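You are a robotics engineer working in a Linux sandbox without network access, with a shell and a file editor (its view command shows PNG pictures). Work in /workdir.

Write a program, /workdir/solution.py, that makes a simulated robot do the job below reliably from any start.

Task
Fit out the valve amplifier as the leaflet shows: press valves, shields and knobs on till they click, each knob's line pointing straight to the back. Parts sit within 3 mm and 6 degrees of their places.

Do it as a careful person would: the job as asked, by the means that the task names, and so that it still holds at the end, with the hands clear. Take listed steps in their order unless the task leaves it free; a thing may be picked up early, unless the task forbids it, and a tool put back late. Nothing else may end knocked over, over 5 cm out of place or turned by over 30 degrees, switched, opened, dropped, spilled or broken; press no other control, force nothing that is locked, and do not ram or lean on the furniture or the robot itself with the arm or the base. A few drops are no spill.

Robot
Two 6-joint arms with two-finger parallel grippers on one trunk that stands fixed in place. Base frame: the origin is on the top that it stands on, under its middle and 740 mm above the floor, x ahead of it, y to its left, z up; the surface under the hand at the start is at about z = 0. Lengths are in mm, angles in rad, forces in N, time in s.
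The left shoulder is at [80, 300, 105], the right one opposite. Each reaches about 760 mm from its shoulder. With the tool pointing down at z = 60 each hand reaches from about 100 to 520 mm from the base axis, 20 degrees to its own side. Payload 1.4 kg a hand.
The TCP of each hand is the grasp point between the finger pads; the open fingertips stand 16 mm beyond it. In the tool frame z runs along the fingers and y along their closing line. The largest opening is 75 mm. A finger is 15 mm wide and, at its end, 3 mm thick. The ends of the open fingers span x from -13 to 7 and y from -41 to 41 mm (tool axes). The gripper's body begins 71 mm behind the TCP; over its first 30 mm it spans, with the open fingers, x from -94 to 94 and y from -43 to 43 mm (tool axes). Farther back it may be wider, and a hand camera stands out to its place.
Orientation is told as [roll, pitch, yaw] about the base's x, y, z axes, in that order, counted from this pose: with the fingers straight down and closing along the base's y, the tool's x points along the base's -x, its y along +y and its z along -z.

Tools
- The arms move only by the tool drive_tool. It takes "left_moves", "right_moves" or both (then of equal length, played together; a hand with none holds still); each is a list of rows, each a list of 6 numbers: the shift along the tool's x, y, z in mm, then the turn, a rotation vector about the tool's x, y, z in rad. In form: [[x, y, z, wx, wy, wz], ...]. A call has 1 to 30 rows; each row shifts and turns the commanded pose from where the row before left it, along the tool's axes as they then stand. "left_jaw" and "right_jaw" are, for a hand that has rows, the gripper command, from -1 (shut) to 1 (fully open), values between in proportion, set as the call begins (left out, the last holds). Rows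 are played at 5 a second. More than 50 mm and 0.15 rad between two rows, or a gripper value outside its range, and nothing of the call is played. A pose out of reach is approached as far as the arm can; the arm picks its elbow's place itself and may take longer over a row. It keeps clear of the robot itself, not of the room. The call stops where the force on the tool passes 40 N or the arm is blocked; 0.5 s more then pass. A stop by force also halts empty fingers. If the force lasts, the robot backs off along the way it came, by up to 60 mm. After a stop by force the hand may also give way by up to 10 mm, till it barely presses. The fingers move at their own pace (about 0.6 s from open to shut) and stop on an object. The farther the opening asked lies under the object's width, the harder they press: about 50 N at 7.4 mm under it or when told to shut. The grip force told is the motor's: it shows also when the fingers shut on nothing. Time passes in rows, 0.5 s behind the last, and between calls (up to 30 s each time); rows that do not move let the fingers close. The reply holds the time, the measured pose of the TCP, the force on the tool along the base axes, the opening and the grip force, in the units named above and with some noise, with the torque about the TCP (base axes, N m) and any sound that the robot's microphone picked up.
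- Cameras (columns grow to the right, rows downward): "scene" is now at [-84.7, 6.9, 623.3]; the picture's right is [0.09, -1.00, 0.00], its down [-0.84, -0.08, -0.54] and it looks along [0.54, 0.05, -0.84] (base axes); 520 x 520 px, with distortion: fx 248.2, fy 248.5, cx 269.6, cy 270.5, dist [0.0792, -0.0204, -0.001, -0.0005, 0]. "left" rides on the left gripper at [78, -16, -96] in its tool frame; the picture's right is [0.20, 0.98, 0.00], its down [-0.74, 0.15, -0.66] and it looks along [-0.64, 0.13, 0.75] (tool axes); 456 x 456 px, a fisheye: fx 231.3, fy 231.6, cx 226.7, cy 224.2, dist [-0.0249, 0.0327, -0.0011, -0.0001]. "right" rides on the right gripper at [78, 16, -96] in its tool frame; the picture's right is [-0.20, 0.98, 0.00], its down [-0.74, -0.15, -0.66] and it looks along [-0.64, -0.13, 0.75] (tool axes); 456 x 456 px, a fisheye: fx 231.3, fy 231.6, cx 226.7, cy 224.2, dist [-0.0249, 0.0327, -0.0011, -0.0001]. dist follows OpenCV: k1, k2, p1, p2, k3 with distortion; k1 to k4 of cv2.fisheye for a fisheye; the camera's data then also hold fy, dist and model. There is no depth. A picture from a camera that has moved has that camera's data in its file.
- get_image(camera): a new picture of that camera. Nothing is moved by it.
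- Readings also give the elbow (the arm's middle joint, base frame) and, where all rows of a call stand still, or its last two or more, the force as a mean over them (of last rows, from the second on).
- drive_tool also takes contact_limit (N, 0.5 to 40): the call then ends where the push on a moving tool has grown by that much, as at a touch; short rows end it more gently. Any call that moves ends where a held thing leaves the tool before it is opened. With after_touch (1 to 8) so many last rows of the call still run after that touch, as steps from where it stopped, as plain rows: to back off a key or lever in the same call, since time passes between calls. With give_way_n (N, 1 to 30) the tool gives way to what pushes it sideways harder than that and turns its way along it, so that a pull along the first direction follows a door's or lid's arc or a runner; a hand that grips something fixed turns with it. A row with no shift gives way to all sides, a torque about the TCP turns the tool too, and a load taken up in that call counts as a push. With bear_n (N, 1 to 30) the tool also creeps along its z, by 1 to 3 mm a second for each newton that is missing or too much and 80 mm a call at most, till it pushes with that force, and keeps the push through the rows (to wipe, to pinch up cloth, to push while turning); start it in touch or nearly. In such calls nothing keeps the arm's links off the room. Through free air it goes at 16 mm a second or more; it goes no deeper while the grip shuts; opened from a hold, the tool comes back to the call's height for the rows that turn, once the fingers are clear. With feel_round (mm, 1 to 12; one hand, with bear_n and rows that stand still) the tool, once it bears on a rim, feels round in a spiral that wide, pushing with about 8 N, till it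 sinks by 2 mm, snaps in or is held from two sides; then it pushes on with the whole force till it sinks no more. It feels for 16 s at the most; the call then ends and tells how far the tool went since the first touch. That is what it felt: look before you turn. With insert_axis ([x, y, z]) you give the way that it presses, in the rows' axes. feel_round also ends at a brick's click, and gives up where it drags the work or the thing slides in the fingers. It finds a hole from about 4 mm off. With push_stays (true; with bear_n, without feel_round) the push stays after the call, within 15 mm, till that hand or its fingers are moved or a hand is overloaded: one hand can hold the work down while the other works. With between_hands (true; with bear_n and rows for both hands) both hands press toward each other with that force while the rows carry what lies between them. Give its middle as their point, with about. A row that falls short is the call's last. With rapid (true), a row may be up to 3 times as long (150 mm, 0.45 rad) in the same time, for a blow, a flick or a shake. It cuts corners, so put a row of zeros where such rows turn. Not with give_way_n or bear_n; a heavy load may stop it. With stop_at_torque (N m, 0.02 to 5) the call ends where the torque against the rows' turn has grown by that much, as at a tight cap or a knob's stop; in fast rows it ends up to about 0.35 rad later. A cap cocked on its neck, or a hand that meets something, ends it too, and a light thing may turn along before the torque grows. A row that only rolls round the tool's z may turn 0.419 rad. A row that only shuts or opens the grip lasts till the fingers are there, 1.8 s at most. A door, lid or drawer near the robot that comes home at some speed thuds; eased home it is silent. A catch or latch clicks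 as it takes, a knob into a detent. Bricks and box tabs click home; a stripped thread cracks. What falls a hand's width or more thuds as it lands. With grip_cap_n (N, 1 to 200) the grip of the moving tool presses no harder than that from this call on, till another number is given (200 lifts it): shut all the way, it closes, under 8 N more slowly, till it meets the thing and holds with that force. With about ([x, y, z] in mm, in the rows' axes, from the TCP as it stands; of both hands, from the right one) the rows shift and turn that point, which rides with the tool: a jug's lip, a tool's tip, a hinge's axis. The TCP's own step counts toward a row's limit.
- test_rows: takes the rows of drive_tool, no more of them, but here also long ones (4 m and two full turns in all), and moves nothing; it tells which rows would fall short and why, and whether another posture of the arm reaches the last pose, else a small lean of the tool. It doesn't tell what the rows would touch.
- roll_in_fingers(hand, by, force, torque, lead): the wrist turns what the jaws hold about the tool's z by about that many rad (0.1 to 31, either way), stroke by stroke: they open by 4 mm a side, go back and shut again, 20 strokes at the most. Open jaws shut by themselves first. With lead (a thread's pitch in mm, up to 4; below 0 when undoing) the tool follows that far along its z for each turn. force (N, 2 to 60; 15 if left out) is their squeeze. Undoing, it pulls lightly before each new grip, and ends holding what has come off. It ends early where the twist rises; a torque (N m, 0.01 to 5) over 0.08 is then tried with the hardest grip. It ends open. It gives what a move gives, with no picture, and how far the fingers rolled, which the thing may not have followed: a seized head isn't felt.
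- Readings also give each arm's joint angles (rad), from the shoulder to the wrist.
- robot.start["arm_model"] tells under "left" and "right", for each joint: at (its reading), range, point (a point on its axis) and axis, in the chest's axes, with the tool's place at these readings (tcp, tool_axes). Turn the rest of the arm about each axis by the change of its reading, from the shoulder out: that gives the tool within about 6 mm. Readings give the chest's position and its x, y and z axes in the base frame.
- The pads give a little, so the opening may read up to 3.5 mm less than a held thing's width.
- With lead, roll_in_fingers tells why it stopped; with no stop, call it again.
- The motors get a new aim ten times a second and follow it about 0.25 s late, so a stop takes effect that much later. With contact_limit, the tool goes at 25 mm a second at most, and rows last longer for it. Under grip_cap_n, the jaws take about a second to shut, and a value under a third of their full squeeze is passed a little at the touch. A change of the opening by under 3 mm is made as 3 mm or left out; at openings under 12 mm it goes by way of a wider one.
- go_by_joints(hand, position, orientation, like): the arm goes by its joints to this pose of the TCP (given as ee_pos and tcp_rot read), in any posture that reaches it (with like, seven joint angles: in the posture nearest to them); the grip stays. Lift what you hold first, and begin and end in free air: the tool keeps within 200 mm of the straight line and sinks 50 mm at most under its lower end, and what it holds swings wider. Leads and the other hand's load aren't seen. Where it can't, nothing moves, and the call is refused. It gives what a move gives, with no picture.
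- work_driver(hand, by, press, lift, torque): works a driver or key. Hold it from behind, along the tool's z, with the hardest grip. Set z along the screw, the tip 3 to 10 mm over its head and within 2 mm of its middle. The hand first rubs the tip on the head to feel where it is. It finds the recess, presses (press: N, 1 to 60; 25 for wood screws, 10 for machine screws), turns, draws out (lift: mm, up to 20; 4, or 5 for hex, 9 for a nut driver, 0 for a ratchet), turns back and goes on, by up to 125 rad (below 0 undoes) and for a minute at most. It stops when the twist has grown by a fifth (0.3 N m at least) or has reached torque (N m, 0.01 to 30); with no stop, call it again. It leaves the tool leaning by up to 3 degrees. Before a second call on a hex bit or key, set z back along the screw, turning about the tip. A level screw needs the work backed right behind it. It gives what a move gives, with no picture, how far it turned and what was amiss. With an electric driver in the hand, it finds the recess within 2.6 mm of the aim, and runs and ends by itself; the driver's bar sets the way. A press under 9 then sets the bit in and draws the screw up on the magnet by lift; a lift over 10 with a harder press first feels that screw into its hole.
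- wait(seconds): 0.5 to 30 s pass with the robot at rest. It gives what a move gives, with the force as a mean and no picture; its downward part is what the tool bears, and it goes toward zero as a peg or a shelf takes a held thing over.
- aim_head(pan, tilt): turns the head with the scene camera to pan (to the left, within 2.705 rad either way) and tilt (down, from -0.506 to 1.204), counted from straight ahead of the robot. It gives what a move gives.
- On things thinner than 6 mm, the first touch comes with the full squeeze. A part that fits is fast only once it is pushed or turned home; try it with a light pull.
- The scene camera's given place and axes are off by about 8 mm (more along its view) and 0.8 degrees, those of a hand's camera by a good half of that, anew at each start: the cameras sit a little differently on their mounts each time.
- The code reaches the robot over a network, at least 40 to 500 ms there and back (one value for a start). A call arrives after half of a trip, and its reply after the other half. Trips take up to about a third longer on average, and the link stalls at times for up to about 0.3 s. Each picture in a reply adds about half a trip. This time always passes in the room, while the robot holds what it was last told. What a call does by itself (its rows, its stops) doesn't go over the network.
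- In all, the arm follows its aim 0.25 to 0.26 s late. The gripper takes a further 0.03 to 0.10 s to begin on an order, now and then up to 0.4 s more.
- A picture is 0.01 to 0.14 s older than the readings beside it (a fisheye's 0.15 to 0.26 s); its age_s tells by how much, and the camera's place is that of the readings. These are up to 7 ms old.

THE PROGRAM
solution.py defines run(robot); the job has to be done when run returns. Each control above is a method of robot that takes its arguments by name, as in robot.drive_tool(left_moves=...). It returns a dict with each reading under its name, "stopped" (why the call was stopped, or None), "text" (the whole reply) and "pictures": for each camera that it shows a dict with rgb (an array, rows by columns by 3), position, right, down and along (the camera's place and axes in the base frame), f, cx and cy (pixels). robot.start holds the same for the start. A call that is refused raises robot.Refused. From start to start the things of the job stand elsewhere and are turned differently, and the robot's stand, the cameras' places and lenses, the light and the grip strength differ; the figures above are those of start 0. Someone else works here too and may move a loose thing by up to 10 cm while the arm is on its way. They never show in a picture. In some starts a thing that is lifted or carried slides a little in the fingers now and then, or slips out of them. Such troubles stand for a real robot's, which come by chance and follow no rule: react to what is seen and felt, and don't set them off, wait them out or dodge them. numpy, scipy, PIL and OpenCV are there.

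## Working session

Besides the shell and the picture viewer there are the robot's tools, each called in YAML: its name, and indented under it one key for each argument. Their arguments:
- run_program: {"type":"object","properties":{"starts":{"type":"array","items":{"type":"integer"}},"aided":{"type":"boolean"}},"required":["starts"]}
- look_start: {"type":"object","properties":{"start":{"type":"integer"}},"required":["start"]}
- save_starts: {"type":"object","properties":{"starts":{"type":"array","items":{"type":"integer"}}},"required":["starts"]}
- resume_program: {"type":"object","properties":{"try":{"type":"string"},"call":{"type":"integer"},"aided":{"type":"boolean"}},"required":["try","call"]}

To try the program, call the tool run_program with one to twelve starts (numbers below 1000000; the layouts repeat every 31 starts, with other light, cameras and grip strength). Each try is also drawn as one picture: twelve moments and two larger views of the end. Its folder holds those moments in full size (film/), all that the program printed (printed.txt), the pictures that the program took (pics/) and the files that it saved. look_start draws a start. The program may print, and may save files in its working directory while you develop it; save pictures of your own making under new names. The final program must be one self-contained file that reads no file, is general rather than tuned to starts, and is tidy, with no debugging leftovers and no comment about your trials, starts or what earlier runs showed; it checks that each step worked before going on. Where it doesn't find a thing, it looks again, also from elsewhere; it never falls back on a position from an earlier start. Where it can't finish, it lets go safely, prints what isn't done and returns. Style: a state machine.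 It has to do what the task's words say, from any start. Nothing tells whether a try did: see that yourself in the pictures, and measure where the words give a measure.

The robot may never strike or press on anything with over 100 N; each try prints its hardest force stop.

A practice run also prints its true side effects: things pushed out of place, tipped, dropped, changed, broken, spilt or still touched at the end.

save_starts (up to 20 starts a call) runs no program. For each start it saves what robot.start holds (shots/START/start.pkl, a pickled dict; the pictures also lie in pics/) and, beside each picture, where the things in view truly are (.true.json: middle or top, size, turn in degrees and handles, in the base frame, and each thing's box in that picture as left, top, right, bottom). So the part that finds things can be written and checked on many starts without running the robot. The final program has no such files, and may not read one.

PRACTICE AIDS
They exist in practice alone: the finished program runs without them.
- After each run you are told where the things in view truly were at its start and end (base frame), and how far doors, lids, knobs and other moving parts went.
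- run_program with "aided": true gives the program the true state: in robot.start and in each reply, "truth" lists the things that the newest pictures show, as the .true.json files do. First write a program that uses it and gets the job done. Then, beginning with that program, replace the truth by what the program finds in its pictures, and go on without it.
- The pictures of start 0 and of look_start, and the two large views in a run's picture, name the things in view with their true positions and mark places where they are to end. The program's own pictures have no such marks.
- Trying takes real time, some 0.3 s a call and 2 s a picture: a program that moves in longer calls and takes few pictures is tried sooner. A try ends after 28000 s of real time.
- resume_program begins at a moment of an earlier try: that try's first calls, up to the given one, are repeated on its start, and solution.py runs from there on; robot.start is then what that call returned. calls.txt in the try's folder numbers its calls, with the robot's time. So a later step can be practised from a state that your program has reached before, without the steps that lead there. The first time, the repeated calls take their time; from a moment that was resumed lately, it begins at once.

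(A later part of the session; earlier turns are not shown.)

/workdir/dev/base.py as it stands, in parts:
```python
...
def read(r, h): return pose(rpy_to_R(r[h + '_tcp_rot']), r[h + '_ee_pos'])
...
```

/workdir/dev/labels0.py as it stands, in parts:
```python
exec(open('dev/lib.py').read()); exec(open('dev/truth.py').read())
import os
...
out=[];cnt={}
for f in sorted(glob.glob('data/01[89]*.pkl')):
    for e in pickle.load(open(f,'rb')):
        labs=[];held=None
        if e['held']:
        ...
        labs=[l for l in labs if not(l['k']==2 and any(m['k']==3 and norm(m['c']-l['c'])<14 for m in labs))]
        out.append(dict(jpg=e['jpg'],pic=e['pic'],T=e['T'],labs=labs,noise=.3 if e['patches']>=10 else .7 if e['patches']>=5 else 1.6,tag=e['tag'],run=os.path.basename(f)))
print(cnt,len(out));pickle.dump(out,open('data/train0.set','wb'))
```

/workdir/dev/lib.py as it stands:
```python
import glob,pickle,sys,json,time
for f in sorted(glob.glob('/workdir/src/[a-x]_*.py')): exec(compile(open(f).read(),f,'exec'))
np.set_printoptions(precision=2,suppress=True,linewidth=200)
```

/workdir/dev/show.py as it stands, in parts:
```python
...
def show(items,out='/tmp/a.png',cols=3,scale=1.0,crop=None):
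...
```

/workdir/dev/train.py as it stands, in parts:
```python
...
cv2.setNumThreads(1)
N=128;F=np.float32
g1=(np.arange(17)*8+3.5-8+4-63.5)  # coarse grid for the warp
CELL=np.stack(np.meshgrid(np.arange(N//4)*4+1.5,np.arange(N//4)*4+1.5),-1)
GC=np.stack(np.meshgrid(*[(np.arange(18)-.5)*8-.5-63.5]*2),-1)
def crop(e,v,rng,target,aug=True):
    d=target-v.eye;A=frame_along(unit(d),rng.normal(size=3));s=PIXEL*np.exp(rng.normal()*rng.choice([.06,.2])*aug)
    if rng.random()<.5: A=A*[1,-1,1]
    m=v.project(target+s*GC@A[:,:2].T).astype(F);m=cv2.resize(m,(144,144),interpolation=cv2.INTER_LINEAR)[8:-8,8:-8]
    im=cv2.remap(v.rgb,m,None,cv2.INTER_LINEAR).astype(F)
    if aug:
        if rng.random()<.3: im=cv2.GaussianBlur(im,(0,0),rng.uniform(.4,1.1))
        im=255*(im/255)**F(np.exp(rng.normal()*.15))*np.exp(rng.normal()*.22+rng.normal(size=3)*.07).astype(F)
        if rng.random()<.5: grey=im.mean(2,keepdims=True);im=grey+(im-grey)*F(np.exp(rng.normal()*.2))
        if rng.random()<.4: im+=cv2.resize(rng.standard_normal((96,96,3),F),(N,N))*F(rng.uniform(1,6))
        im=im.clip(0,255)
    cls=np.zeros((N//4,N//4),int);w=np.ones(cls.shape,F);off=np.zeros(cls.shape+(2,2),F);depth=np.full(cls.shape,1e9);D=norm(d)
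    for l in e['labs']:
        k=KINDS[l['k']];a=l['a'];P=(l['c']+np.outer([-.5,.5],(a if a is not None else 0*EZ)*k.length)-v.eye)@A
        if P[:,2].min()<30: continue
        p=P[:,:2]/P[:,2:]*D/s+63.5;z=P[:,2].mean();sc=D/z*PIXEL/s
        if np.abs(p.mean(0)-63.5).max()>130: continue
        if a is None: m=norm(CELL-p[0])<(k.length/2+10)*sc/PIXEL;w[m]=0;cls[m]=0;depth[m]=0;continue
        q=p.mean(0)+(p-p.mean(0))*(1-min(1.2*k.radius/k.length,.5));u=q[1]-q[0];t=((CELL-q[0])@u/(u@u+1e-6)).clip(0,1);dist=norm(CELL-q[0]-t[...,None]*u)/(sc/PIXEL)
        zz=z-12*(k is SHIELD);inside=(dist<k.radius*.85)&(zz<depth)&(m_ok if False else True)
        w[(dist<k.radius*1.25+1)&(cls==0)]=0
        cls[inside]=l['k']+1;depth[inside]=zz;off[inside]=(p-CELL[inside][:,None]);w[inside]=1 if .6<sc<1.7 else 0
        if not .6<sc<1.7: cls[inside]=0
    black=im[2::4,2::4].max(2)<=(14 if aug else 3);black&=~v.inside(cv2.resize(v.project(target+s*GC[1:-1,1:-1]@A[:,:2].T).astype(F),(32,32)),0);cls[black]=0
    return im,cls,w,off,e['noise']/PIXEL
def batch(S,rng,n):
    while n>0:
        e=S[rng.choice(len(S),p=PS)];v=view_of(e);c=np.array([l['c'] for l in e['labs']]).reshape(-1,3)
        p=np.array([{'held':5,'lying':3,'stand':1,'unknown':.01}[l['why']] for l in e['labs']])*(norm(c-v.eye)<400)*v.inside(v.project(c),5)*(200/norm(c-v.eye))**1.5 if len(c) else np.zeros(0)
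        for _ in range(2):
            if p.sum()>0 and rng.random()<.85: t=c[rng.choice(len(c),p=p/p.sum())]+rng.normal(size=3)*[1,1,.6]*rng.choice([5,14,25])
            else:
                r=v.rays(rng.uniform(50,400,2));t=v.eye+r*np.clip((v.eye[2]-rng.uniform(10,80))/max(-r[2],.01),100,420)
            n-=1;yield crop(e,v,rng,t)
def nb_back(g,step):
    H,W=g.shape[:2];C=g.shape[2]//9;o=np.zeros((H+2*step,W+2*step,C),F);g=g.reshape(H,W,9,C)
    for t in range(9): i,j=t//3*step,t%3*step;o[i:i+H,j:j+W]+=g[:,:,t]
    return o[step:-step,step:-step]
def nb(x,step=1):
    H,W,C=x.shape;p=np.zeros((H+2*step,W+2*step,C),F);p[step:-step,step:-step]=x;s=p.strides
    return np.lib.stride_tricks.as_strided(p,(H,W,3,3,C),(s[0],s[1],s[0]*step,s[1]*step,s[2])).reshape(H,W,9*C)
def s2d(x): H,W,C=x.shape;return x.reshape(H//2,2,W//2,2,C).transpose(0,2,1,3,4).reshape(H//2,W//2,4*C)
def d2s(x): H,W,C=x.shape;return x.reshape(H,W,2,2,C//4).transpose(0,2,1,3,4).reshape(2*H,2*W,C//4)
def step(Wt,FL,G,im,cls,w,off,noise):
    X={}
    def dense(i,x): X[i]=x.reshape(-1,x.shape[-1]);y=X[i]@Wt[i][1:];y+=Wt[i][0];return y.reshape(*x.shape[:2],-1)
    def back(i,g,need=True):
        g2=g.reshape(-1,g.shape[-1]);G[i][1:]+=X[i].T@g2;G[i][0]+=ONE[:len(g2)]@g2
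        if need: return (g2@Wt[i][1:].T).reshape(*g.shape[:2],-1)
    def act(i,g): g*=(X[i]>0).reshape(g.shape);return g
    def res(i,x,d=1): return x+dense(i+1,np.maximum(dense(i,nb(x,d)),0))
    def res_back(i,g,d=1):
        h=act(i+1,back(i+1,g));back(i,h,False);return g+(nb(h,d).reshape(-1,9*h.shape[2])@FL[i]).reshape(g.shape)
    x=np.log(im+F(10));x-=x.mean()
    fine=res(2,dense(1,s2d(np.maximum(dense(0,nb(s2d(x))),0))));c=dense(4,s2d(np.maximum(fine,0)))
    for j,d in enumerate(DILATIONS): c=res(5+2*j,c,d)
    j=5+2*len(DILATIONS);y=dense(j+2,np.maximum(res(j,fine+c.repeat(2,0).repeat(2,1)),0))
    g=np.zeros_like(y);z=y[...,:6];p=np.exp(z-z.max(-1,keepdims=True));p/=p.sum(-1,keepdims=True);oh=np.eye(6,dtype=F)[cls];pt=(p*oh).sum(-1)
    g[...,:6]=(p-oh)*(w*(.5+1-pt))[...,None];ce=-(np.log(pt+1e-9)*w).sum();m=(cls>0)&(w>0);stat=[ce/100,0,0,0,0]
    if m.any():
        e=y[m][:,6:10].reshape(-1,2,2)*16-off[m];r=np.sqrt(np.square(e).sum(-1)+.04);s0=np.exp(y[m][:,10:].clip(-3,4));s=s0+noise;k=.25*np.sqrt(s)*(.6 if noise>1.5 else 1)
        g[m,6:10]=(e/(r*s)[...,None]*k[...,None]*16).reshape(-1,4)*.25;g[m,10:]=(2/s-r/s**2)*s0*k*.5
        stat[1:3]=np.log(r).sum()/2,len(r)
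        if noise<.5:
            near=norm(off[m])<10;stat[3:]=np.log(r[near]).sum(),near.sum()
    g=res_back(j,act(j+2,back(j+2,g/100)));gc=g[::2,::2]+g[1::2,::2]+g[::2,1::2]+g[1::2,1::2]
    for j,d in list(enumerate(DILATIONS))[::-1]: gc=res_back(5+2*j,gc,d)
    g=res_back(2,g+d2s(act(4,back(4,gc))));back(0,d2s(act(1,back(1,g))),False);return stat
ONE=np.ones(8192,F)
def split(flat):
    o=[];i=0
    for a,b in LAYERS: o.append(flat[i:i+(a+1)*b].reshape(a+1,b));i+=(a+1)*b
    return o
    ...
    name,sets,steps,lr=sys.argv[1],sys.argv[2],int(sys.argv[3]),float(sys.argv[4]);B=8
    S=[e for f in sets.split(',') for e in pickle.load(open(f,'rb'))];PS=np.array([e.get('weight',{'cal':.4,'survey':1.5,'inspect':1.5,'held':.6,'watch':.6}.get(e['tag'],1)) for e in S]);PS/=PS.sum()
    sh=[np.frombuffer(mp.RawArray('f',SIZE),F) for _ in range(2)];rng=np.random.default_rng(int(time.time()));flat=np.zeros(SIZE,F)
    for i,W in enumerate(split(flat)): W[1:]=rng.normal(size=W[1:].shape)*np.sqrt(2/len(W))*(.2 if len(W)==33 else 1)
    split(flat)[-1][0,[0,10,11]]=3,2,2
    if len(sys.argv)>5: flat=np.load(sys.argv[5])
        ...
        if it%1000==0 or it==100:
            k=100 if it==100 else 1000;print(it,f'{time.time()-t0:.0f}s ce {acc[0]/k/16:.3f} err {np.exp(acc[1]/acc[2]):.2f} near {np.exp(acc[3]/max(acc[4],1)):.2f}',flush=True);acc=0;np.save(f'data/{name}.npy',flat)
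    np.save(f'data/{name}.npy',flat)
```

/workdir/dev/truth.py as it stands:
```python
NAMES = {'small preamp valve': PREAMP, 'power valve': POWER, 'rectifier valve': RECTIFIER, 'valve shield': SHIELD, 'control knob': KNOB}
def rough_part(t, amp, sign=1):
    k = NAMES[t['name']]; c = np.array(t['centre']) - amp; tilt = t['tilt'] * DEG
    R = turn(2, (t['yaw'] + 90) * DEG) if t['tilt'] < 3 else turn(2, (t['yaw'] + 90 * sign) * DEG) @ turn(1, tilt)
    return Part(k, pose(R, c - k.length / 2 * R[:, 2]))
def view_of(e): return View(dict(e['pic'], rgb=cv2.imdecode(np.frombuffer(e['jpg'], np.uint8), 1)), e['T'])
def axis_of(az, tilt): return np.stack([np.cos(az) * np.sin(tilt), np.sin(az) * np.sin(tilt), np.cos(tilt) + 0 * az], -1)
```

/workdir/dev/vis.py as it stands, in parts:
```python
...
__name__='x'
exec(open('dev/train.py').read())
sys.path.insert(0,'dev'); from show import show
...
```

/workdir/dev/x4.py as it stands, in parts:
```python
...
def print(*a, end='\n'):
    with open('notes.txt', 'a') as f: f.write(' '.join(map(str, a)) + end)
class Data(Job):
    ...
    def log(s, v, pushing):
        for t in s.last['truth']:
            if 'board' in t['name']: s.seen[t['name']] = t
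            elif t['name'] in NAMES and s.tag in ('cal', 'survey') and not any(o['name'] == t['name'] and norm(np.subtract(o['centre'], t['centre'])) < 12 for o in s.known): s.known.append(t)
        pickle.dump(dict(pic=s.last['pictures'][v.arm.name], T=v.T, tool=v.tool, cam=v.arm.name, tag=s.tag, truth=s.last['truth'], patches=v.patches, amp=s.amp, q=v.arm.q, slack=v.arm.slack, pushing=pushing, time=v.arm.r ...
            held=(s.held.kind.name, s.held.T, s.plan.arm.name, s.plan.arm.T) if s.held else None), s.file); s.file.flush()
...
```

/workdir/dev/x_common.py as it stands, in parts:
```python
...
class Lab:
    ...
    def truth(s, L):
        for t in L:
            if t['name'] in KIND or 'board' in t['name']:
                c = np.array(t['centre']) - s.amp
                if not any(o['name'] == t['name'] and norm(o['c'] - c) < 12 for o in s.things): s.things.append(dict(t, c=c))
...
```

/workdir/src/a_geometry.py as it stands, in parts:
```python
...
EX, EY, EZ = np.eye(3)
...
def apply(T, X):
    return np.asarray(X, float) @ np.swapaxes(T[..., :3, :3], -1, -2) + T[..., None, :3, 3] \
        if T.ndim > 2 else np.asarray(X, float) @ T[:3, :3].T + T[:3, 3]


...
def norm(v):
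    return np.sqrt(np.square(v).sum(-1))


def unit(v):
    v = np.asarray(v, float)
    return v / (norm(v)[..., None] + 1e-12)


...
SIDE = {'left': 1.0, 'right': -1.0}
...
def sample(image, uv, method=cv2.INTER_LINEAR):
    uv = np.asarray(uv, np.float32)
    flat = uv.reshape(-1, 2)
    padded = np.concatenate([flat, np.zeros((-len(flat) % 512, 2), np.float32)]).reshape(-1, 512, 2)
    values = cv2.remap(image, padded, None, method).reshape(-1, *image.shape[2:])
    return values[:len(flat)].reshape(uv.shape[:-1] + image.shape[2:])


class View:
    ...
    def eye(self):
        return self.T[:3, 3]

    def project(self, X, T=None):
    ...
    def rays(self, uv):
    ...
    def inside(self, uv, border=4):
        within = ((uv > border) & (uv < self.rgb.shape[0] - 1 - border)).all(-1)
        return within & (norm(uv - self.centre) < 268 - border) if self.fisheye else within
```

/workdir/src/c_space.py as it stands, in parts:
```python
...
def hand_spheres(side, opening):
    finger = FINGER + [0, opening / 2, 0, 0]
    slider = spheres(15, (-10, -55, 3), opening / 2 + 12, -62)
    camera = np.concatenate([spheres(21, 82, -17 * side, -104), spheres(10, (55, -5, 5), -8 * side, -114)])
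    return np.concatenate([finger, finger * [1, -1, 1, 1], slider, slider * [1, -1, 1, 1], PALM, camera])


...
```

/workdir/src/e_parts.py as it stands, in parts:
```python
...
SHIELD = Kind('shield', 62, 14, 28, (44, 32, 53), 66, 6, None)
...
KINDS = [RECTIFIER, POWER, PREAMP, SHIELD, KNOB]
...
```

View /tmp/a.png

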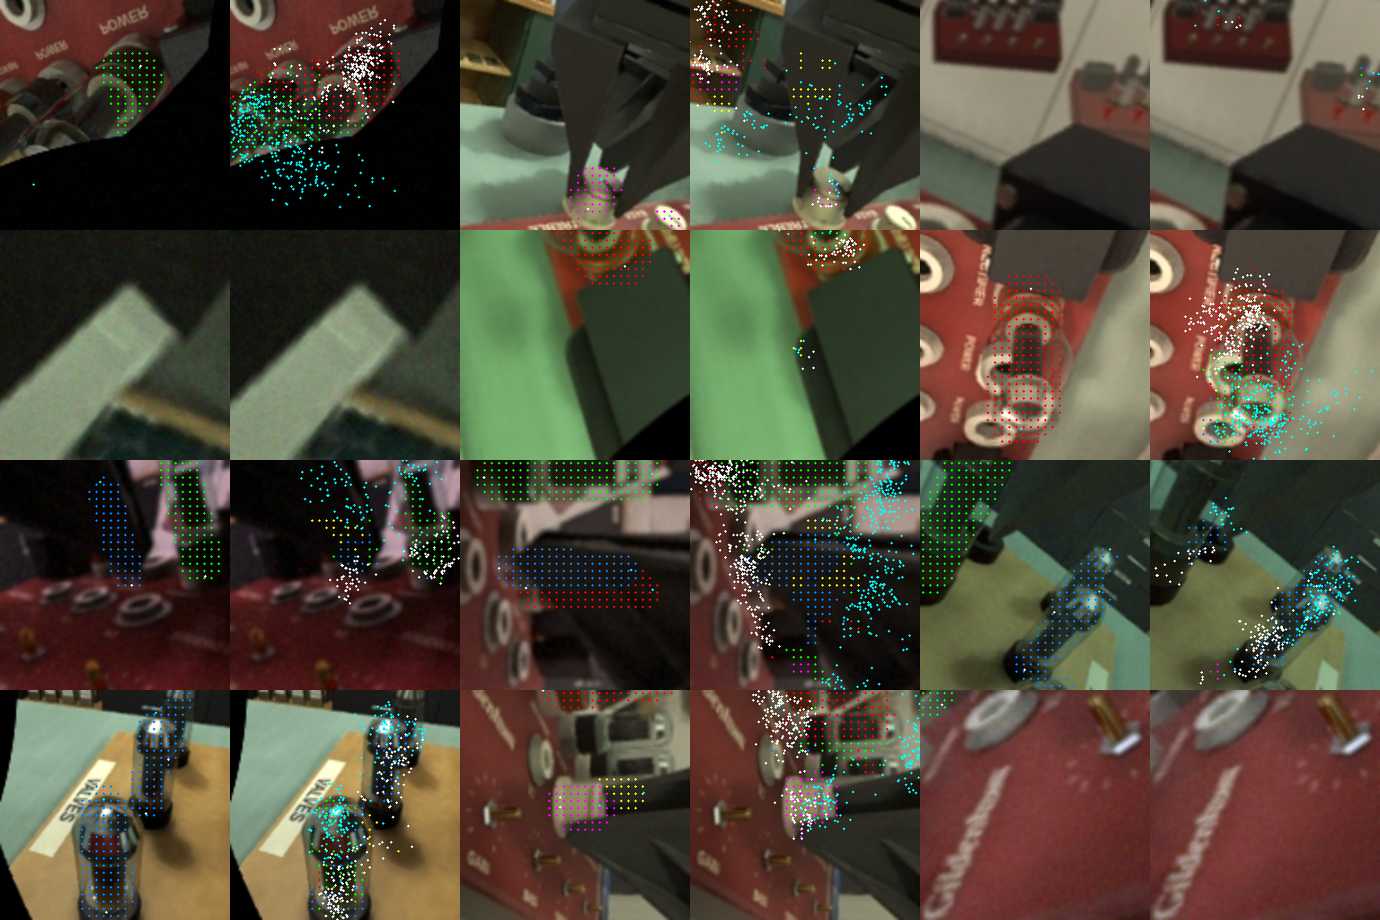

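```bash
cd /workdir; pkill -f train.py; cat > src/f_sight.py <<'E'


# ---------------------------------------------------------------- seeing parts
# A small convolutional network looks at cuts of a picture, scaled to PIXEL mm. It answers to parts that stand about
# upright in the cut: each cell of 4 by 4 pixels tells which kind of part it lies on, where that part's foot and top
# are, and how unsure it is of these four numbers.

PIXEL = 0.8
BLOCK = [(288, 32), (32, 32)]
LAYERS = [(108, 16), (64, 32), *BLOCK, (128, 32), *BLOCK * 5, (32, 14)]
DILATIONS = ((1, 1), (2, 2), (4, 1), (2, 1))


def neighbours(x, step=(1, 1)):
    (height, width, _), (down, across) = x.shape, step
    x = np.pad(x, ((down, down), (across, across), (0, 0)))
    return np.concatenate([x[i * down:, j * across:][:height, :width] for i in range(3) for j in range(3)], -1)


def halved(x):
    return np.concatenate([x[i::2, j::2] for i in (0, 1) for j in (0, 1)], -1)


def network(x, weights):
    layers = iter(weights)

    def dense(x):
        matrix = next(layers)
        return (x.reshape(-1, x.shape[-1]) @ matrix[1:] + matrix[0]).reshape(*x.shape[:2], -1)

    def residual(x, step=(1, 1)):
        return x + dense(np.maximum(dense(neighbours(x, step)), 0))

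    fine = residual(dense(halved(np.maximum(dense(neighbours(halved(x))), 0))))
    coarse = dense(halved(np.maximum(fine, 0)))
    for step in DILATIONS:
        coarse = residual(coarse, step)
    return dense(np.maximum(residual(fine + coarse.repeat(2, 0).repeat(2, 1)), 0))
E
python3 - <<'E'
import re
s=open('dev/train.py').read()
a=s.index('N=128;F=');b=s.index('def nb_back')
new='''F=np.float32
def grid(H,W,step,pad=0): return np.stack(np.meshgrid((np.arange(-pad,W//step+pad)+.5)*step-W/2,(np.arange(-pad,H//step+pad)+.5)*step-H/2),-1)
SHAPES=[(128,64),(96,80),(64,96)];GR={s:(grid(*s,4),grid(*s,8,1)) for s in SHAPES}
def crop(e,v,rng,target,up,shape,aug=True):
    H,Wd=shape;CELL,GC=GR[shape];d=target-v.eye;D=norm(d);s=PIXEL*np.exp(rng.normal()*rng.choice([.05,.15])*aug)
    z=d/D;x=unit(np.cross(-up,z));A=np.column_stack([x,np.cross(z,x),z])
    if aug and rng.random()<.5: A=A*[-1,1,1]
    m=v.project(target+s*GC@A[:,:2].T).astype(F);m=cv2.resize(m,(Wd+16,H+16),interpolation=cv2.INTER_LINEAR)[8:-8,8:-8]
    im=cv2.remap(v.rgb,m,None,cv2.INTER_LINEAR).astype(F);level=e['level']
    if aug:
        if rng.random()<.25: im=cv2.GaussianBlur(im,(0,0),rng.uniform(.4,1.))
        gain=np.exp(rng.normal()*.2);gam=np.exp(rng.normal()*.12)
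        im=F(level*gain)*(im/F(level))**F(gam)*np.exp(rng.normal(size=3)*.07).astype(F);level=level*gain*np.exp(rng.normal()*.15)
        if rng.random()<.5: k=np.exp(rng.normal()*.2);im=cv2.transform(im,np.eye(3)*k+(1-k)/3)
        if rng.random()<.35: im+=cv2.resize(rng.standard_normal((H*3//4,Wd*3//4,3),F),(Wd,H))*F(rng.uniform(1,5))
        im=im.clip(0,255)
    cls=np.zeros(CELL.shape[:2],int);w=np.ones(cls.shape,F);off=np.zeros(cls.shape+(2,2),F);depth=np.full(cls.shape,1e9);who=np.full(cls.shape,-1);wo=np.zeros(cls.shape,F)
    ends=(e['ends']-v.eye)@A;pp=ends[...,:2]/np.maximum(ends[...,2:],1)*D/s
    for n in np.flatnonzero((ends[...,2].min(1)>30)&(np.abs(pp.mean(1))<[Wd/2+80,H/2+80]).all(1)):
        l=e['labs'][n];k=KINDS[l['k']];p=pp[n];z=ends[n,:,2].mean();sc=D/z/s
        if l['a'] is None: m_=norm(CELL-p[0])<(k.length/2+10)*sc;w[m_]=0;cls[m_]=0;wo[m_]=0;depth[m_]=0;continue
        q=p.mean(0)+(p-p.mean(0))*(1-min(1.2*k.radius/k.length,.5));u=q[1]-q[0];t=((CELL-q[0])@u/(u@u+1e-6)).clip(0,1);dist=norm(CELL-q[0]-t[...,None]*u)/sc
        zz=z-12*(k is SHIELD);inside=(dist<k.radius*.85)&(zz<depth);du=(p[1]-p[0])/(k.length*sc);amiss=abs(du[0]) if du[1]<0 else norm(du)
        if amiss>.62: w[inside]=1;cls[inside]=0;wo[inside]=0;depth[inside]=zz;continue
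        w[(dist<k.radius*1.25+1)&(cls==0)]=0;ok=amiss<.36 and .65<sc*PIXEL<1.5 and l['why']!='unlisted'
        cls[inside]=(l['k']+1)*ok;depth[inside]=zz;off[inside]=(p-CELL[inside][:,None]);w[inside]=ok;wo[inside]=ok*l.get('trust',1);who[inside]=n
    if cls.any():
        i,j=np.nonzero(cls);uv=m[i*4+2,j*4+2];out=~v.inside(uv,0);hid=np.zeros(len(i),bool)
        if len(e['hands']):
            B=(e['hands'][:,:3]-v.eye)@A;r=unit(np.column_stack([CELL[i,j]*s,np.full(len(i),D)]));al=r@B.T
            hid=((np.square(B).sum(1)-al*al<np.square(e['hands'][:,3]))&(al>25)&(al<depth[i,j][:,None]-4)).any(1)
        w[i[hid],j[hid]]=.15;wo[i[hid],j[hid]]*=.3;cls[i[out],j[out]]=0;wo[i[out],j[out]]=0
    return np.log(im+F(10))-F(np.log(level+10)),cls,w,off,wo,who,e['noise']/PIXEL
def prepare(S):
    for e in S:
        v=view_of(e);e['level']=np.exp(np.log(v.rgb[::4,::4]+10.).mean())-10;e['c']=c=np.array([l['c'] for l in e['labs']]).reshape(-1,3)
        e['ends']=np.array([l['c']+np.outer([-.5,.5],(l['a'] if l['a'] is not None else 0*EZ)*KINDS[l['k']].length) for l in e['labs']]).reshape(-1,2,3)
        e['p']=np.array([{'held':5,'lying':4,'stand':1,'unknown':.001,'unlisted':.001}[l['why']] for l in e['labs']])*(norm(c-v.eye)<400)*v.inside(v.project(c),5)*(200/norm(c-v.eye))**1.5 if len(c) else np.zeros(0)
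def batch(S,rng,n):
    while n>0:
        e=S[np.searchsorted(PS,rng.random())];v=view_of(e);p=e['p']
        for _ in range(4):
            up=EZ if rng.random()<.3 else rng.normal(size=3);shape=SHAPES[rng.integers(3)];r=rng.random()
            if p.sum()>.01 and r<.86:
                l=e['labs'][rng.choice(len(p),p=p/p.sum())];t=l['c'];k=KINDS[l['k']]
                if r<.74 and l['a'] is not None:
                    up=l['a']+rng.normal(size=3)*rng.choice([.05,.17]);seen=norm(np.cross(up,unit(t-v.eye)))*k.length;shape=SHAPES[0 if seen>50 else 1 if rng.random()<.7 else 2]
                    if r<.06: up=-up
                t=t+rng.normal(size=3)*rng.choice([3,7,12])
            else:
                r=v.rays(rng.uniform(50,400,2));t=v.eye+r*np.clip((v.eye[2]-rng.uniform(10,80))/max(-r[2],.01),100,420)
            n-=1;yield crop(e,v,rng,t,up,shape)
'''
s=s[:a]+new+s[s.index('def nb(x'):]
s=s.replace('''def nb(x,step=1):
    H,W,C=x.shape;p=np.zeros((H+2*step,W+2*step,C),F);p[step:-step,step:-step]=x;s=p.strides
    return np.lib.stride_tricks.as_strided(p,(H,W,3,3,C),(s[0],s[1],s[0]*step,s[1]*step,s[2])).reshape(H,W,9*C)''','''def nb(x,step=(1,1)):
    H,W,C=x.shape;a,b=step;p=np.zeros((H+2*a,W+2*b,C),F);p[a:-a,b:-b]=x;s=p.strides
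    return np.ndarray((H,W,3,3,C),F,p,0,(s[0],s[1],s[0]*a,s[1]*b,s[2])).reshape(H,W,9*C)''')
s=s.replace('def step(Wt,FL,G,im,cls,w,off,noise)','def step(Wt,FL,G,x,cls,w,off,wo,who,noise)').replace('d=1)','d=(1,1))').replace("    x=np.log(im+F(10));x-=x.mean()\n","")
a=s.index("    g[...,:6]=");b=s.index("    g=res_back(j,")
s=s[:a]+'''    g[...,:6]=(p-oh)*(w*(.4+1-pt))[...,None];ce=-(np.log(pt+1e-9)*w).sum();m=(cls>0)&(wo>0);stat=np.zeros(8);stat[0]=ce/100
    if m.any():
        ym=y[m];e=ym[:,6:10]*8-off[m].reshape(-1,4);r=np.sqrt(e*e+.02);ls=ym[:,10:].clip(-2,4);s0=np.exp(ls);s=s0+noise;k=.22*np.sqrt(s)*wo[m][:,None]*(.6 if noise>1.5 else 1)
        ge=e/(r*s)*k;gs=(1/s-r/s**2)*s0*k;wm=who[m];stat[1:3]=np.log(r).mean(1).sum(),len(r)
        for n in np.unique(wm):
            sel=wm==n
            if sel.sum()<14 or wo[m][sel].mean()<.45: continue
            a=1/s0[sel]**2;tot=a.sum(0);a/=tot;E=(a*e[sel]).sum(0);sp=np.sqrt(8/tot)+noise;R=np.sqrt(E*E+(.6*noise)**2);gE=POOL*E/R/np.sqrt(sp)*wo[m][sel].max()*(.4 if noise>1.5 else 1)
            ge[sel]+=gE*a;gs[sel]+=(gE*a*(e[sel]-E)*-2*.3).clip(-.5,.5)
            if noise<.5: stat[3:7]+=np.log(np.abs(E)+.3);stat[7]+=1
        g[m,6:10]=ge*8*.4;g[m,10:]=gs*((ls>-2)|(gs<0))*((ls<4)|(gs>0))
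'''+s[b:]
s=s.replace("ONE=np.ones(8192,F)","ONE=np.ones(8192,F);POOL=float(os.environ.get('POOL',4))")
s=s.replace("for e in S]);PS/=PS.sum()","for e in S]);PS=np.cumsum(PS/PS.sum());PS[-1]=1;prepare(S)").replace("split(flat)[-1][0,[0,10,11]]=3,2,2","split(flat)[-1][0,[0,10,11,12,13]]=3,2,2,2,2")
s=s.replace("near {np.exp(acc[3]/max(acc[4],1)):.2f}","pooled {np.exp(acc[3:7]/max(acc[7],1))-.3}")
open('dev/train.py','w').write(s)

s=open('dev/labels0.py').read()
s=s.replace("    for e in pickle.load(open(f,'rb')):\n","    first=len(out)\n    for e in pickle.load(open(f,'rb')):\n")
s=s.replace("run=os.path.basename(f)))","run=os.path.basename(f),hands=hands_of(e)))\n    add_unlisted(out[first:])")
open('dev/labels0.py','w').write(s)
open('dev/truth.py','a').write('''def hands_of(e):
    L=[(e['tool'],e['cam'],e['opening'])]
    if e['held'] and e['held'][2]!=e['cam']: L.append((e['held'][3],e['held'][2],next(k.width for k in KINDS if k.name==e['held'][0])))
    B=[np.column_stack([apply(T,(h:=hand_spheres(SIDE[n],o))[:,:3]),h[:,3]]) for T,n,o in L];B[0]=B[0][:72]
    return np.concatenate(B).astype('f')
def add_unlisted(L):
    tracks=[]
    for i,e in enumerate(L):
        for l in e['labs']:
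            if l['why']=='held': continue
            t=next((t for t in tracks if t['l']['k']==l['k'] and norm(t['l']['c']-l['c'])<4),None)
            if t is None: t=dict(l=l,first=0 if e['tag'] in('cal','survey','inspect') else i);tracks.append(t)
            t['last']=len(L) if abs(l['c'][1])<120 and l['c'][2]>60 else i
    for i,e in enumerate(L):
        for t in tracks:
            if t['first']<=i<=t['last'] and not any(m['k'] in(t['l']['k'],3) and norm(m['c']-t['l']['c'])<12 for m in e['labs']): e['labs'].append(dict(t['l'],why='unlisted'))
''')
E
python3 dev/labels0.py; nohup python3 dev/train.py net0 data/train0.set 20000 0.012 > data/net0.log 2>&1 & sleep 200; cat data/net0.log
```

```text
{'stand': 23006, 'lying': 7212, 'unknown': 2688, 'held': 1363} 2714
100 6s ce 3.171 err 10.87 pooled [ 2.42 16.36  2.96 19.9 ]
1000 57s ce 1.547 err 5.81 pooled [2.59 5.69 3.19 6.3 ]
2000 110s ce 1.183 err 4.83 pooled [2.43 4.5  3.   4.91]
3000 164s ce 1.054 err 4.54 pooled [2.36 4.14 2.85 4.43]
```

```bash
cd /workdir; cat > dev/v_knob.py <<'E'
exec(open('dev/lib.py').read()); exec(open('dev/truth.py').read())
sys.path.insert(0,'dev'); from show import show
S=pickle.load(open('data/train0.set','rb'));rng=np.random.default_rng(1);items=[]
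for why,tag,n in(('held','held',20),('held','watch',10),('stand','pre',10),('stand','after',10),('lying','inspect',10)):
    L=[(e,l) for e in S if e['tag']==tag for l in e['labs'] if l['k']==4 and l['why']==why and norm(l['c']-e['T'][:3,3])<(300 if tag=='watch' else 200)]
    for i in rng.permutation(len(L))[:n]:
        e,l=L[i];v=view_of(e);z=unit(l['c']-v.eye);x=unit(np.cross(-l['a'],z));u,w=np.meshgrid(*[np.arange(-23,23,.35)]*2)
        im=sample(v.rgb,v.project(l['c']+u[...,None]*x+w[...,None]*np.cross(z,x)),cv2.INTER_CUBIC);items.append((tag,im))
show(items,'/tmp/a.png',cols=10)
E
python3 dev/v_knob.py; cat data/net0.log
```

```text
100 6s ce 3.171 err 10.87 pooled [ 2.42 16.36  2.96 19.9 ]
1000 57s ce 1.547 err 5.81 pooled [2.59 5.69 3.19 6.3 ]
2000 110s ce 1.183 err 4.83 pooled [2.43 4.5  3.   4.91]
3000 164s ce 1.054 err 4.54 pooled [2.36 4.14 2.85 4.43]
4000 228s ce 1.008 err 4.47 pooled [2.37 4.01 2.87 4.45]
```

View /tmp/a.png

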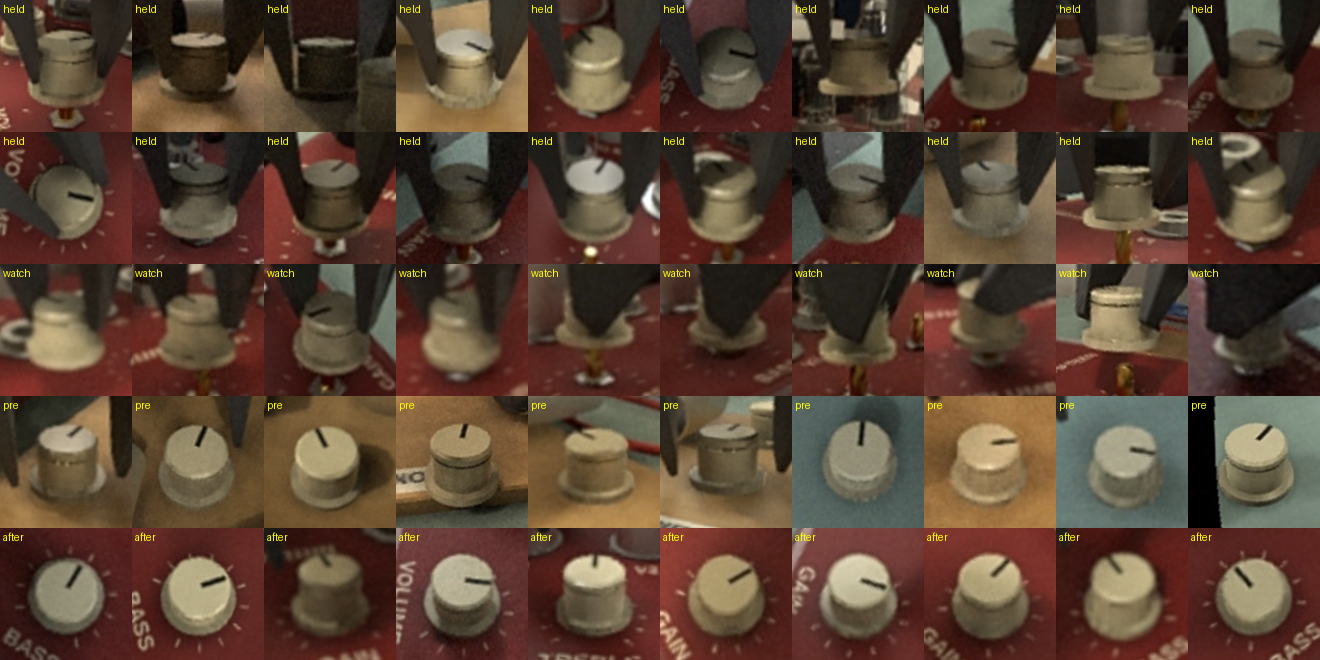

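```bash
cd /workdir; pkill -f train.py; cat data/net0.log | tail -2; python3 - <<'E'
import sys;sys.argv=['x'];__name__='x'
exec(open('dev/train.py').read())
print([round(float(W[1:].std()*np.sqrt(len(W))),2) for W in split(np.load('data/net0.npy'))])
E
for lr in 0.004 0.0015; do python3 dev/train.py t$lr data/train0.set 3000 $lr; done
```

```text
3000 164s ce 1.054 err 4.54 pooled [2.36 4.14 2.85 4.43]
4000 228s ce 1.008 err 4.47 pooled [2.37 4.01 2.87 4.45]
[2.46, 1.6, 2.13, 1.13, 1.58, 2.17, 1.32, 2.26, 1.3, 2.11, 1.13, 1.88, 1.08, 1.9, 0.88, 0.36]
100 6s ce 3.284 err 11.85 pooled [ 2.63 21.14  3.12 26.85]
1000 50s ce 1.696 err 6.01 pooled [2.51 6.03 3.1  6.98]
2000 94s ce 1.039 err 4.23 pooled [2.2  4.15 2.73 4.63]
3000 141s ce 0.821 err 3.67 pooled [1.98 3.56 2.53 4.04]
100 5s ce 3.313 err 12.00 pooled [ 2.74 20.18  2.7  28.14]
1000 49s ce 2.139 err 7.44 pooled [2.71 7.67 3.25 9.32]
2000 101s ce 1.442 err 5.10 pooled [2.45 5.05 3.05 5.91]
3000 146s ce 1.131 err 4.51 pooled [2.25 4.32 2.85 5.29]
```

```bash
cd /workdir; cat > dev/vis.py <<'E'
import sys
argv=sys.argv; sys.argv=['x']
__name__='x'
exec(open('dev/train.py').read())
sys.path.insert(0,'dev'); from show import show
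S=pickle.load(open(argv[1],'rb'));rng=np.random.default_rng(int(argv[3]));W=split(np.load(argv[2]));items=[];S=[S[i] for i in rng.permutation(len(S))[:1500]];prepare(S);res={}
for e in S:
    v=view_of(e)
    for n,l in enumerate(e['labs']):
        if e['p'][n]<.3 or l['why'] in('unknown','unlisted'): continue
        x,cls,w,off,wo,who,noise=crop(e,v,rng,l['c']+rng.normal(size=3)*2,l['a']+rng.normal(size=3)*.05,(128,64),False);m=(who==n)&(wo>0)
        if m.sum()<10: continue
        y=network(x,W);C=GR[128,64][0];p=np.exp(y[...,:6]);p/=p.sum(-1,keepdims=True);a=np.exp(-2*y[m][:,10:])*p[m][:,l['k']+1,None];E=(a*(y[m][:,6:10]*8-off[m].reshape(-1,4))).sum(0)/a.sum(0)
        key=(KINDS[l['k']].name[:5],l['why'] if l['why']!='held' else e['tag'],'deck' if abs(l['c'][1])<130 and l['c'][2]>60 else 'off');res.setdefault(key,[]).append([*E*PIXEL,p[m][:,l['k']+1].mean()])
        if len(items)<48 and rng.random()<.03 and (len(argv)<5 or argv[4] in str(key)):
            I=cv2.resize((np.exp(x)*80-10).clip(0,255).astype(np.uint8),None,fx=2,fy=2,interpolation=cv2.INTER_CUBIC);t=off[m][0]+C[m][0]+[32,64]
            for i in(0,1): cv2.circle(I,tuple((t[i]*2).astype(int).tolist()),2,(0,255,0),-1);cv2.circle(I,tuple(((t[i]+E[2*i:2*i+2])*2).astype(int).tolist()),2,(255,0,255),-1)
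            items.append((f"{e['tag']} {e['noise']}",I))
for k in sorted(res): r=np.array(res[k]);print(k,len(r),'med',np.median(np.abs(r[:,:4]),0),'p90',np.percentile(np.abs(r[:,:4]),90,0),'p',r[:,4].mean().round(2))
show(items,'/tmp/a.png',cols=12,scale=.9)
E
python3 dev/vis.py data/train0.set data/t0.004.npy 0
```

```text
('knob', 'after', 'deck') 1 med [ 2.13  4.41  1.48 16.25] p90 [ 2.13  4.41  1.48 16.25] p 0.43
('knob', 'held', 'deck') 95 med [0.58 1.44 0.85 1.84] p90 [1.58 4.34 2.09 4.25] p 0.91
('knob', 'held', 'off') 19 med [0.75 3.59 1.12 2.62] p90 [1.69 6.01 1.9  5.85] p 0.78
('knob', 'stand', 'deck') 347 med [0.61 1.82 0.57 1.69] p90 [ 1.98  9.54  1.9  12.63] p 0.79
('knob', 'stand', 'off') 1209 med [0.96 2.36 0.96 1.77] p90 [ 2.9  13.75  2.9  13.92] p 0.69
('knob', 'watch', 'deck') 113 med [1.01 1.37 1.4  5.88] p90 [ 2.83  4.36  2.98 18.91] p 0.61
('power', 'held', 'deck') 49 med [0.75 1.77 0.95 1.31] p90 [2.86 4.55 3.02 4.43] p 0.8
('power', 'held', 'off') 10 med [0.81 0.41 0.96 1.44] p90 [2.23 4.26 1.92 3.5 ] p 0.89
('power', 'lying', 'off') 6 med [1.37 2.6  1.72 2.95] p90 [3.23 3.69 6.11 4.33] p 0.6
('power', 'stand', 'deck') 1084 med [1.31 2.44 1.39 1.8 ] p90 [4.58 8.58 4.43 6.85] p 0.69
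('power', 'stand', 'off') 405 med [0.8  1.55 1.12 2.  ] p90 [2.73 6.54 3.3  5.98] p 0.75
('power', 'watch', 'deck') 52 med [1.23 1.46 1.33 1.96] p90 [3.32 4.7  4.21 4.27] p 0.86
('pream', 'held', 'deck') 110 med [0.69 1.37 0.74 2.19] p90 [1.71 2.76 2.06 3.96] p 0.95
('pream', 'held', 'off') 14 med [0.65 2.2  1.06 1.11] p90 [2.28 4.51 2.32 3.3 ] p 0.91
('pream', 'lying', 'off') 206 med [1.33 2.48 1.31 2.14] p90 [ 3.33 11.49  3.53  5.93] p 0.73
('pream', 'stand', 'deck') 481 med [0.77 1.78 1.51 2.63] p90 [2.39 5.95 3.59 9.57] p 0.69
('pream', 'stand', 'off') 466 med [0.83 1.36 1.2  2.11] p90 [2.39 6.96 3.41 6.91] p 0.81
('pream', 'watch', 'deck') 108 med [1.18 2.41 1.61 2.3 ] p90 [3.14 6.03 4.69 5.49] p 0.68
('recti', 'held', 'deck') 16 med [0.49 1.42 1.28 0.91] p90 [1.99 4.41 2.13 2.41] p 0.88
('recti', 'held', 'off') 8 med [1.24 0.51 1.28 2.07] p90 [3.25 1.98 4.35 3.69] p 0.92
('recti', 'stand', 'deck') 717 med [1.22 1.91 1.7  2.09] p90 [3.99 7.21 4.33 9.81] p 0.69
('recti', 'stand', 'off') 131 med [0.92 1.62 1.62 2.72] p90 [2.75 5.21 3.75 6.55] p 0.69
('recti', 'watch', 'deck') 27 med [1.03 1.71 2.19 1.98] p90 [2.47 4.46 6.03 3.89] p 0.9
('shiel', 'held', 'deck') 49 med [0.92 1.21 0.82 2.48] p90 [1.72 3.44 2.18 7.32] p 0.86
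('shiel', 'held', 'off') 7 med [1.4  1.45 1.45 4.41] p90 [ 3.15  3.89  1.78 11.31] p 0.79
('shiel', 'lying', 'off') 774 med [1.38 2.94 1.43 3.15] p90 [ 3.63  9.55  3.84 12.52] p 0.64
('shiel', 'stand', 'deck') 174 med [0.88 2.07 1.07 2.75] p90 [2.53 4.74 3.92 7.59] p 0.7
('shiel', 'stand', 'off') 296 med [1.7  3.34 1.25 2.83] p90 [ 4.7  12.95  4.89  8.28] p 0.57
('shiel', 'watch', 'deck') 49 med [0.79 1.26 1.36 2.04] p90 [3.01 3.5  3.17 5.9 ] p 0.66
```

```bash
cd /workdir; nohup python3 dev/train.py net0 data/train0.set 40000 0.005 data/t0.004.npy > data/net0.log 2>&1 &
cd /workdir; python3 - <<'E'
exec(open('dev/lib.py').read()); exec(open('dev/truth.py').read())
sys.path.insert(0,'dev'); from show import show
items=[]
for st in (0,9,17,26):
    L=[e for e in pickle.load(open(f'data/019_start{st}.pkl','rb')) if e['tag']=='survey']
    x,y=np.meshgrid(np.arange(260,-320,-2.),np.arange(640,-640,-2.),indexing='ij');G=np.stack([x,y,0*x+5],-1);best=np.zeros(x.shape);out=np.zeros(x.shape+(3,))
    for e in L:
        v=view_of(e);uv=v.project(G);w=v.inside(uv)*unit(v.eye-G)[...,2]/norm(v.eye-G)*(uv[...,1]<250+np.abs(uv[...,0]-228)*.8);m=w>best;out[m]=sample(v.rgb,uv)[m];best[m]=w[m]
    items.append((st,out))
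show(items,'/tmp/a.png',cols=2,scale=1.05)
print(json.dumps([{k:t[k] for k in t if k!='box'} for t in L[-2]['truth']][:40]))
E
```

```text
[{"name": "small preamp valve", "centre": [130.0, 284.0, 10.0], "size": [21.0, 21.0, 58.0], "yaw": 153.0, "tilt": 91, "foot_top_z": [-4.0, 25.0]}, {"name": "small preamp valve", "centre": [207.0, 195.0, 39.0], "size": [21.0, 21.0, 58.0], "yaw": -90.0, "tilt": 0, "foot_top_z": [10.0, 68.0]}, {"name": "small preamp valve", "centre": [207.0, 133.0, 39.0], "size": [21.0, 21.0, 58.0], "yaw": -90.0, "tilt": 0, "foot_top_z": [10.0, 68.0]}, {"name": "valve shield", "centre": [252.0, -306.0, 23.0], "size": [28.0, 28.0, 62.0], "yaw": 5.0, "tilt": 90, "foot_top_z": [9.0, 37.0]}, {"name": "valve shield", "centre": [431.0, -337.0, 14.0], "size": [28.0, 28.0, 62.0], "yaw": -3.0, "tilt": 90, "foot_top_z": [-4.0, 32.0]}, {"name": "valve shield", "centre": [251.0, -476.0, 23.0], "size": [28.0, 28.0, 62.0], "yaw": 18.0, "tilt": 90, "foot_top_z": [9.0, 37.0]}, {"name": "power valve", "centre": [277.0, 195.0, 53.0], "size": [32.0, 32.0, 85.0], "yaw": -90.0, "tilt": 0, "foot_top_z": [10.0, 95.0]}, {"name": "power valve", "centre": [277.0, 133.0, 53.0], "size": [32.0, 32.0, 85.0], "yaw": -90.0, "tilt": 0, "foot_top_z": [10.0, 95.0]}, {"name": "rectifier valve", "centre": [277.0, 257.0, 55.0], "size": [38.0, 38.0, 89.0], "yaw": -90.0, "tilt": 0, "foot_top_z": [10.0, 99.0]}, {"name": "control knob", "centre": [205.0, -326.0, 18.0], "size": [27.0, 27.0, 18.0], "yaw": -90.0, "tilt": 0, "foot_top_z": [9.0, 27.0]}, {"name": "control knob", "centre": [166.0, -472.0, 18.0], "size": [27.0, 27.0, 18.0], "yaw": -161.0, "tilt": 0, "foot_top_z": [9.0, 27.0]}, {"name": "control knob", "centre": [218.0, -381.0, 18.0], "size": [27.0, 27.0, 18.0], "yaw": -20.0, "tilt": 0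, "foot_top_z": [9.0, 27.0]}, {"name": "control knob", "centre": [118.0, -468.0, 9.0], "size": [27.0, 27.0, 18.0], "yaw": -10.0, "tilt": 0, "foot_top_z": [0.0, 18.0]}, {"name": "knob board", "centre": [235.0, -395.0, 5.0], "size": [190.0, 160.0, 9.0], "yaw": -90.0, "tilt": 0, "foot_top_z": [0.0, 9.0]}, {"name": "amplifier leaflet", "centre": [542.0, -185.0, 133.0], "size": [420.0, 193.0, 265.0], "yaw": -90.0, "tilt": 0, "foot_top_z": [0.0, 265.0]}, {"name": "red patch plug", "centre": [394.0, -515.0, 7.0], "size": [14.0, 14.0, 72.0], "yaw": -90.0, "tilt": 90, "foot_top_z": [0.0, 14.0]}]
```

View /tmp/a.png

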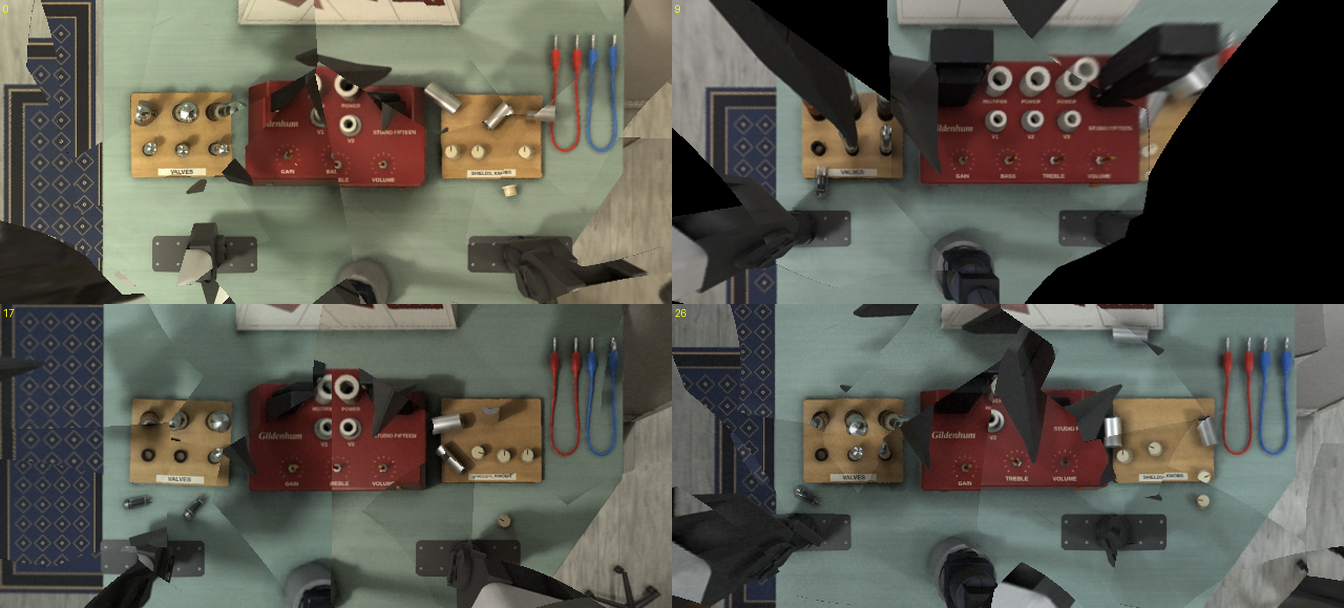

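```bash
cd /workdir; cat lst.py | head -20; ls shots | tr '\n' ' '; ls shots/0 shots/0/pics
```

```text
import json,sys
short={'small preamp valve':'pre','valve shield':'shd','power valve':'pow','rectifier valve':'rec','control knob':'knb','valve board':'VB'}
names=set()
for i in range(31):
    T={}
    for c in ['scene','left','right']:
        for t in json.load(open(f'shots/{i}/pics/000_{c}.true.json'))['things']:
            T[(t['name'],tuple(t['centre']))]=t
            names.add(t['name'])
    s=f'{i}: '
    cnt={}
    for k in sorted(T):
        t=T[k]
        if t['name'] in short:
            cnt[short[t['name']]]=cnt.get(short[t['name']],0)+1
            if t['tilt']!=0 or t['name']=='valve board' or (t['name']=='valve shield'):
                s+=f"{short[t['name']]}({t['centre'][0]:.0f},{t['centre'][1]:.0f},{t['centre'][2]:.0f} y{t['yaw']:.0f} t{t['tilt']}) "
    print(s,''.join(f'{k}{v}' for k,v in cnt.items()))
print(names)
0 1 10 11 12 13 14 15 16 17 18 19 2 20 21 22 23 24 25 26 27 28 29 3 30 4 5 6 7 8 9 shots/0:
pics
start.pkl

shots/0/pics:
000_left.json
000_left.png
000_left.true.json
000_right.json
000_right.png
000_right.true.json
000_scene.json
000_scene.png
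000_scene.true.json
```

```bash
cd /workdir; python3 - <<'E'
import json,numpy as np
short={'small preamp valve':'p','valve shield':'s','power valve':'P','rectifier valve':'R','control knob':'k'}
other={}
for i in range(31):
    T={}
    for c in ['scene','left','right']:
        for t in json.load(open(f'shots/{i}/pics/000_{c}.true.json'))['things']: T[(t['name'],tuple(t['centre']))]=t
    amp=np.array(next(t for t in T.values() if 'ampl' in t['name'] and 'leaf' not in t['name'])['centre'])*[1,1,0];amp=np.round((amp-[35,0,0])/50)*50+[35,0,0]
    s=f'{i} {amp[0]:.0f},{amp[1]:.0f}: ';n=0
    for k in sorted(T):
        t=T[k];c=t['centre']-amp
        if t['name'] in short:
            n+=1
            if t['tilt']>1 or c[2]<16 or abs(c[0])>80: s+=f"{short[t['name']]}({c[0]:.0f},{c[1]:.0f},{c[2]:.0f}|{t['tilt']}) "
        else: other.setdefault(t['name'],[]).append([*c[:2],t['yaw']])
    print(s,n)
for k,v in other.items(): v=np.array(v);print(k,len(v),v.min(0),v.max(0))
E
```

```text
Traceback (most recent call last):
  File "<stdin>", line 8, in <module>
StopIteration
```

```bash
cd /workdir; cat > dev/layouts.py <<'E'
import json,numpy as np
short={'small preamp valve':'p','valve shield':'s','power valve':'P','rectifier valve':'R','control knob':'k'}
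other={}
for i in range(31):
    T={}
    for c in ['scene','left','right']:
        for t in json.load(open(f'shots/{i}/pics/000_{c}.true.json'))['things']: T[(t['name'],tuple(t['centre']))]=t
    amp=np.array(next(t for t in T.values() if t['name']=='knob board')['centre'])*[1,1,0]+[0,295,0];amp=np.round((amp-[35,0,0])/50)*50+[35,0,0]
    s=f'{i} {amp[0]:.0f},{amp[1]:.0f}: ';n=0
    for k in sorted(T):
        t=T[k];c=t['centre']-amp
        if t['name'] in short:
            n+=1
            if t['tilt']>1 or c[2]<16 or abs(c[0])>80: s+=f"{short[t['name']]}({c[0]:.0f},{c[1]:.0f},{c[2]:.0f}|{t['tilt']}) "
        else: other.setdefault(t['name'],[]).append([*c[:2],t['yaw']])
    print(s,n)
for k,v in other.items(): v=np.array(v);print(k,len(v),v.min(0),v.max(0))
E
python3 dev/layouts.py; cat data/net0.log
```

```text
100 5s ce 0.812 err 3.55 pooled [1.97 3.58 2.54 4.02]Traceback (most recent call last):
  File "/workdir/dev/layouts.py", line 8, in <module>
    amp=np.array(next(t for t in T.values() if t['name']=='knob board')['centre'])*[1,1,0]+[0,295,0];amp=np.round((amp-[35,0,0])/50)*50+[35,0,0]
                 ~~~~^^^^^^^^^^^^^^^^^^^^^^^^^^^^^^^^^^^^^^^^^^^^^^^^^^
StopIteration
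```

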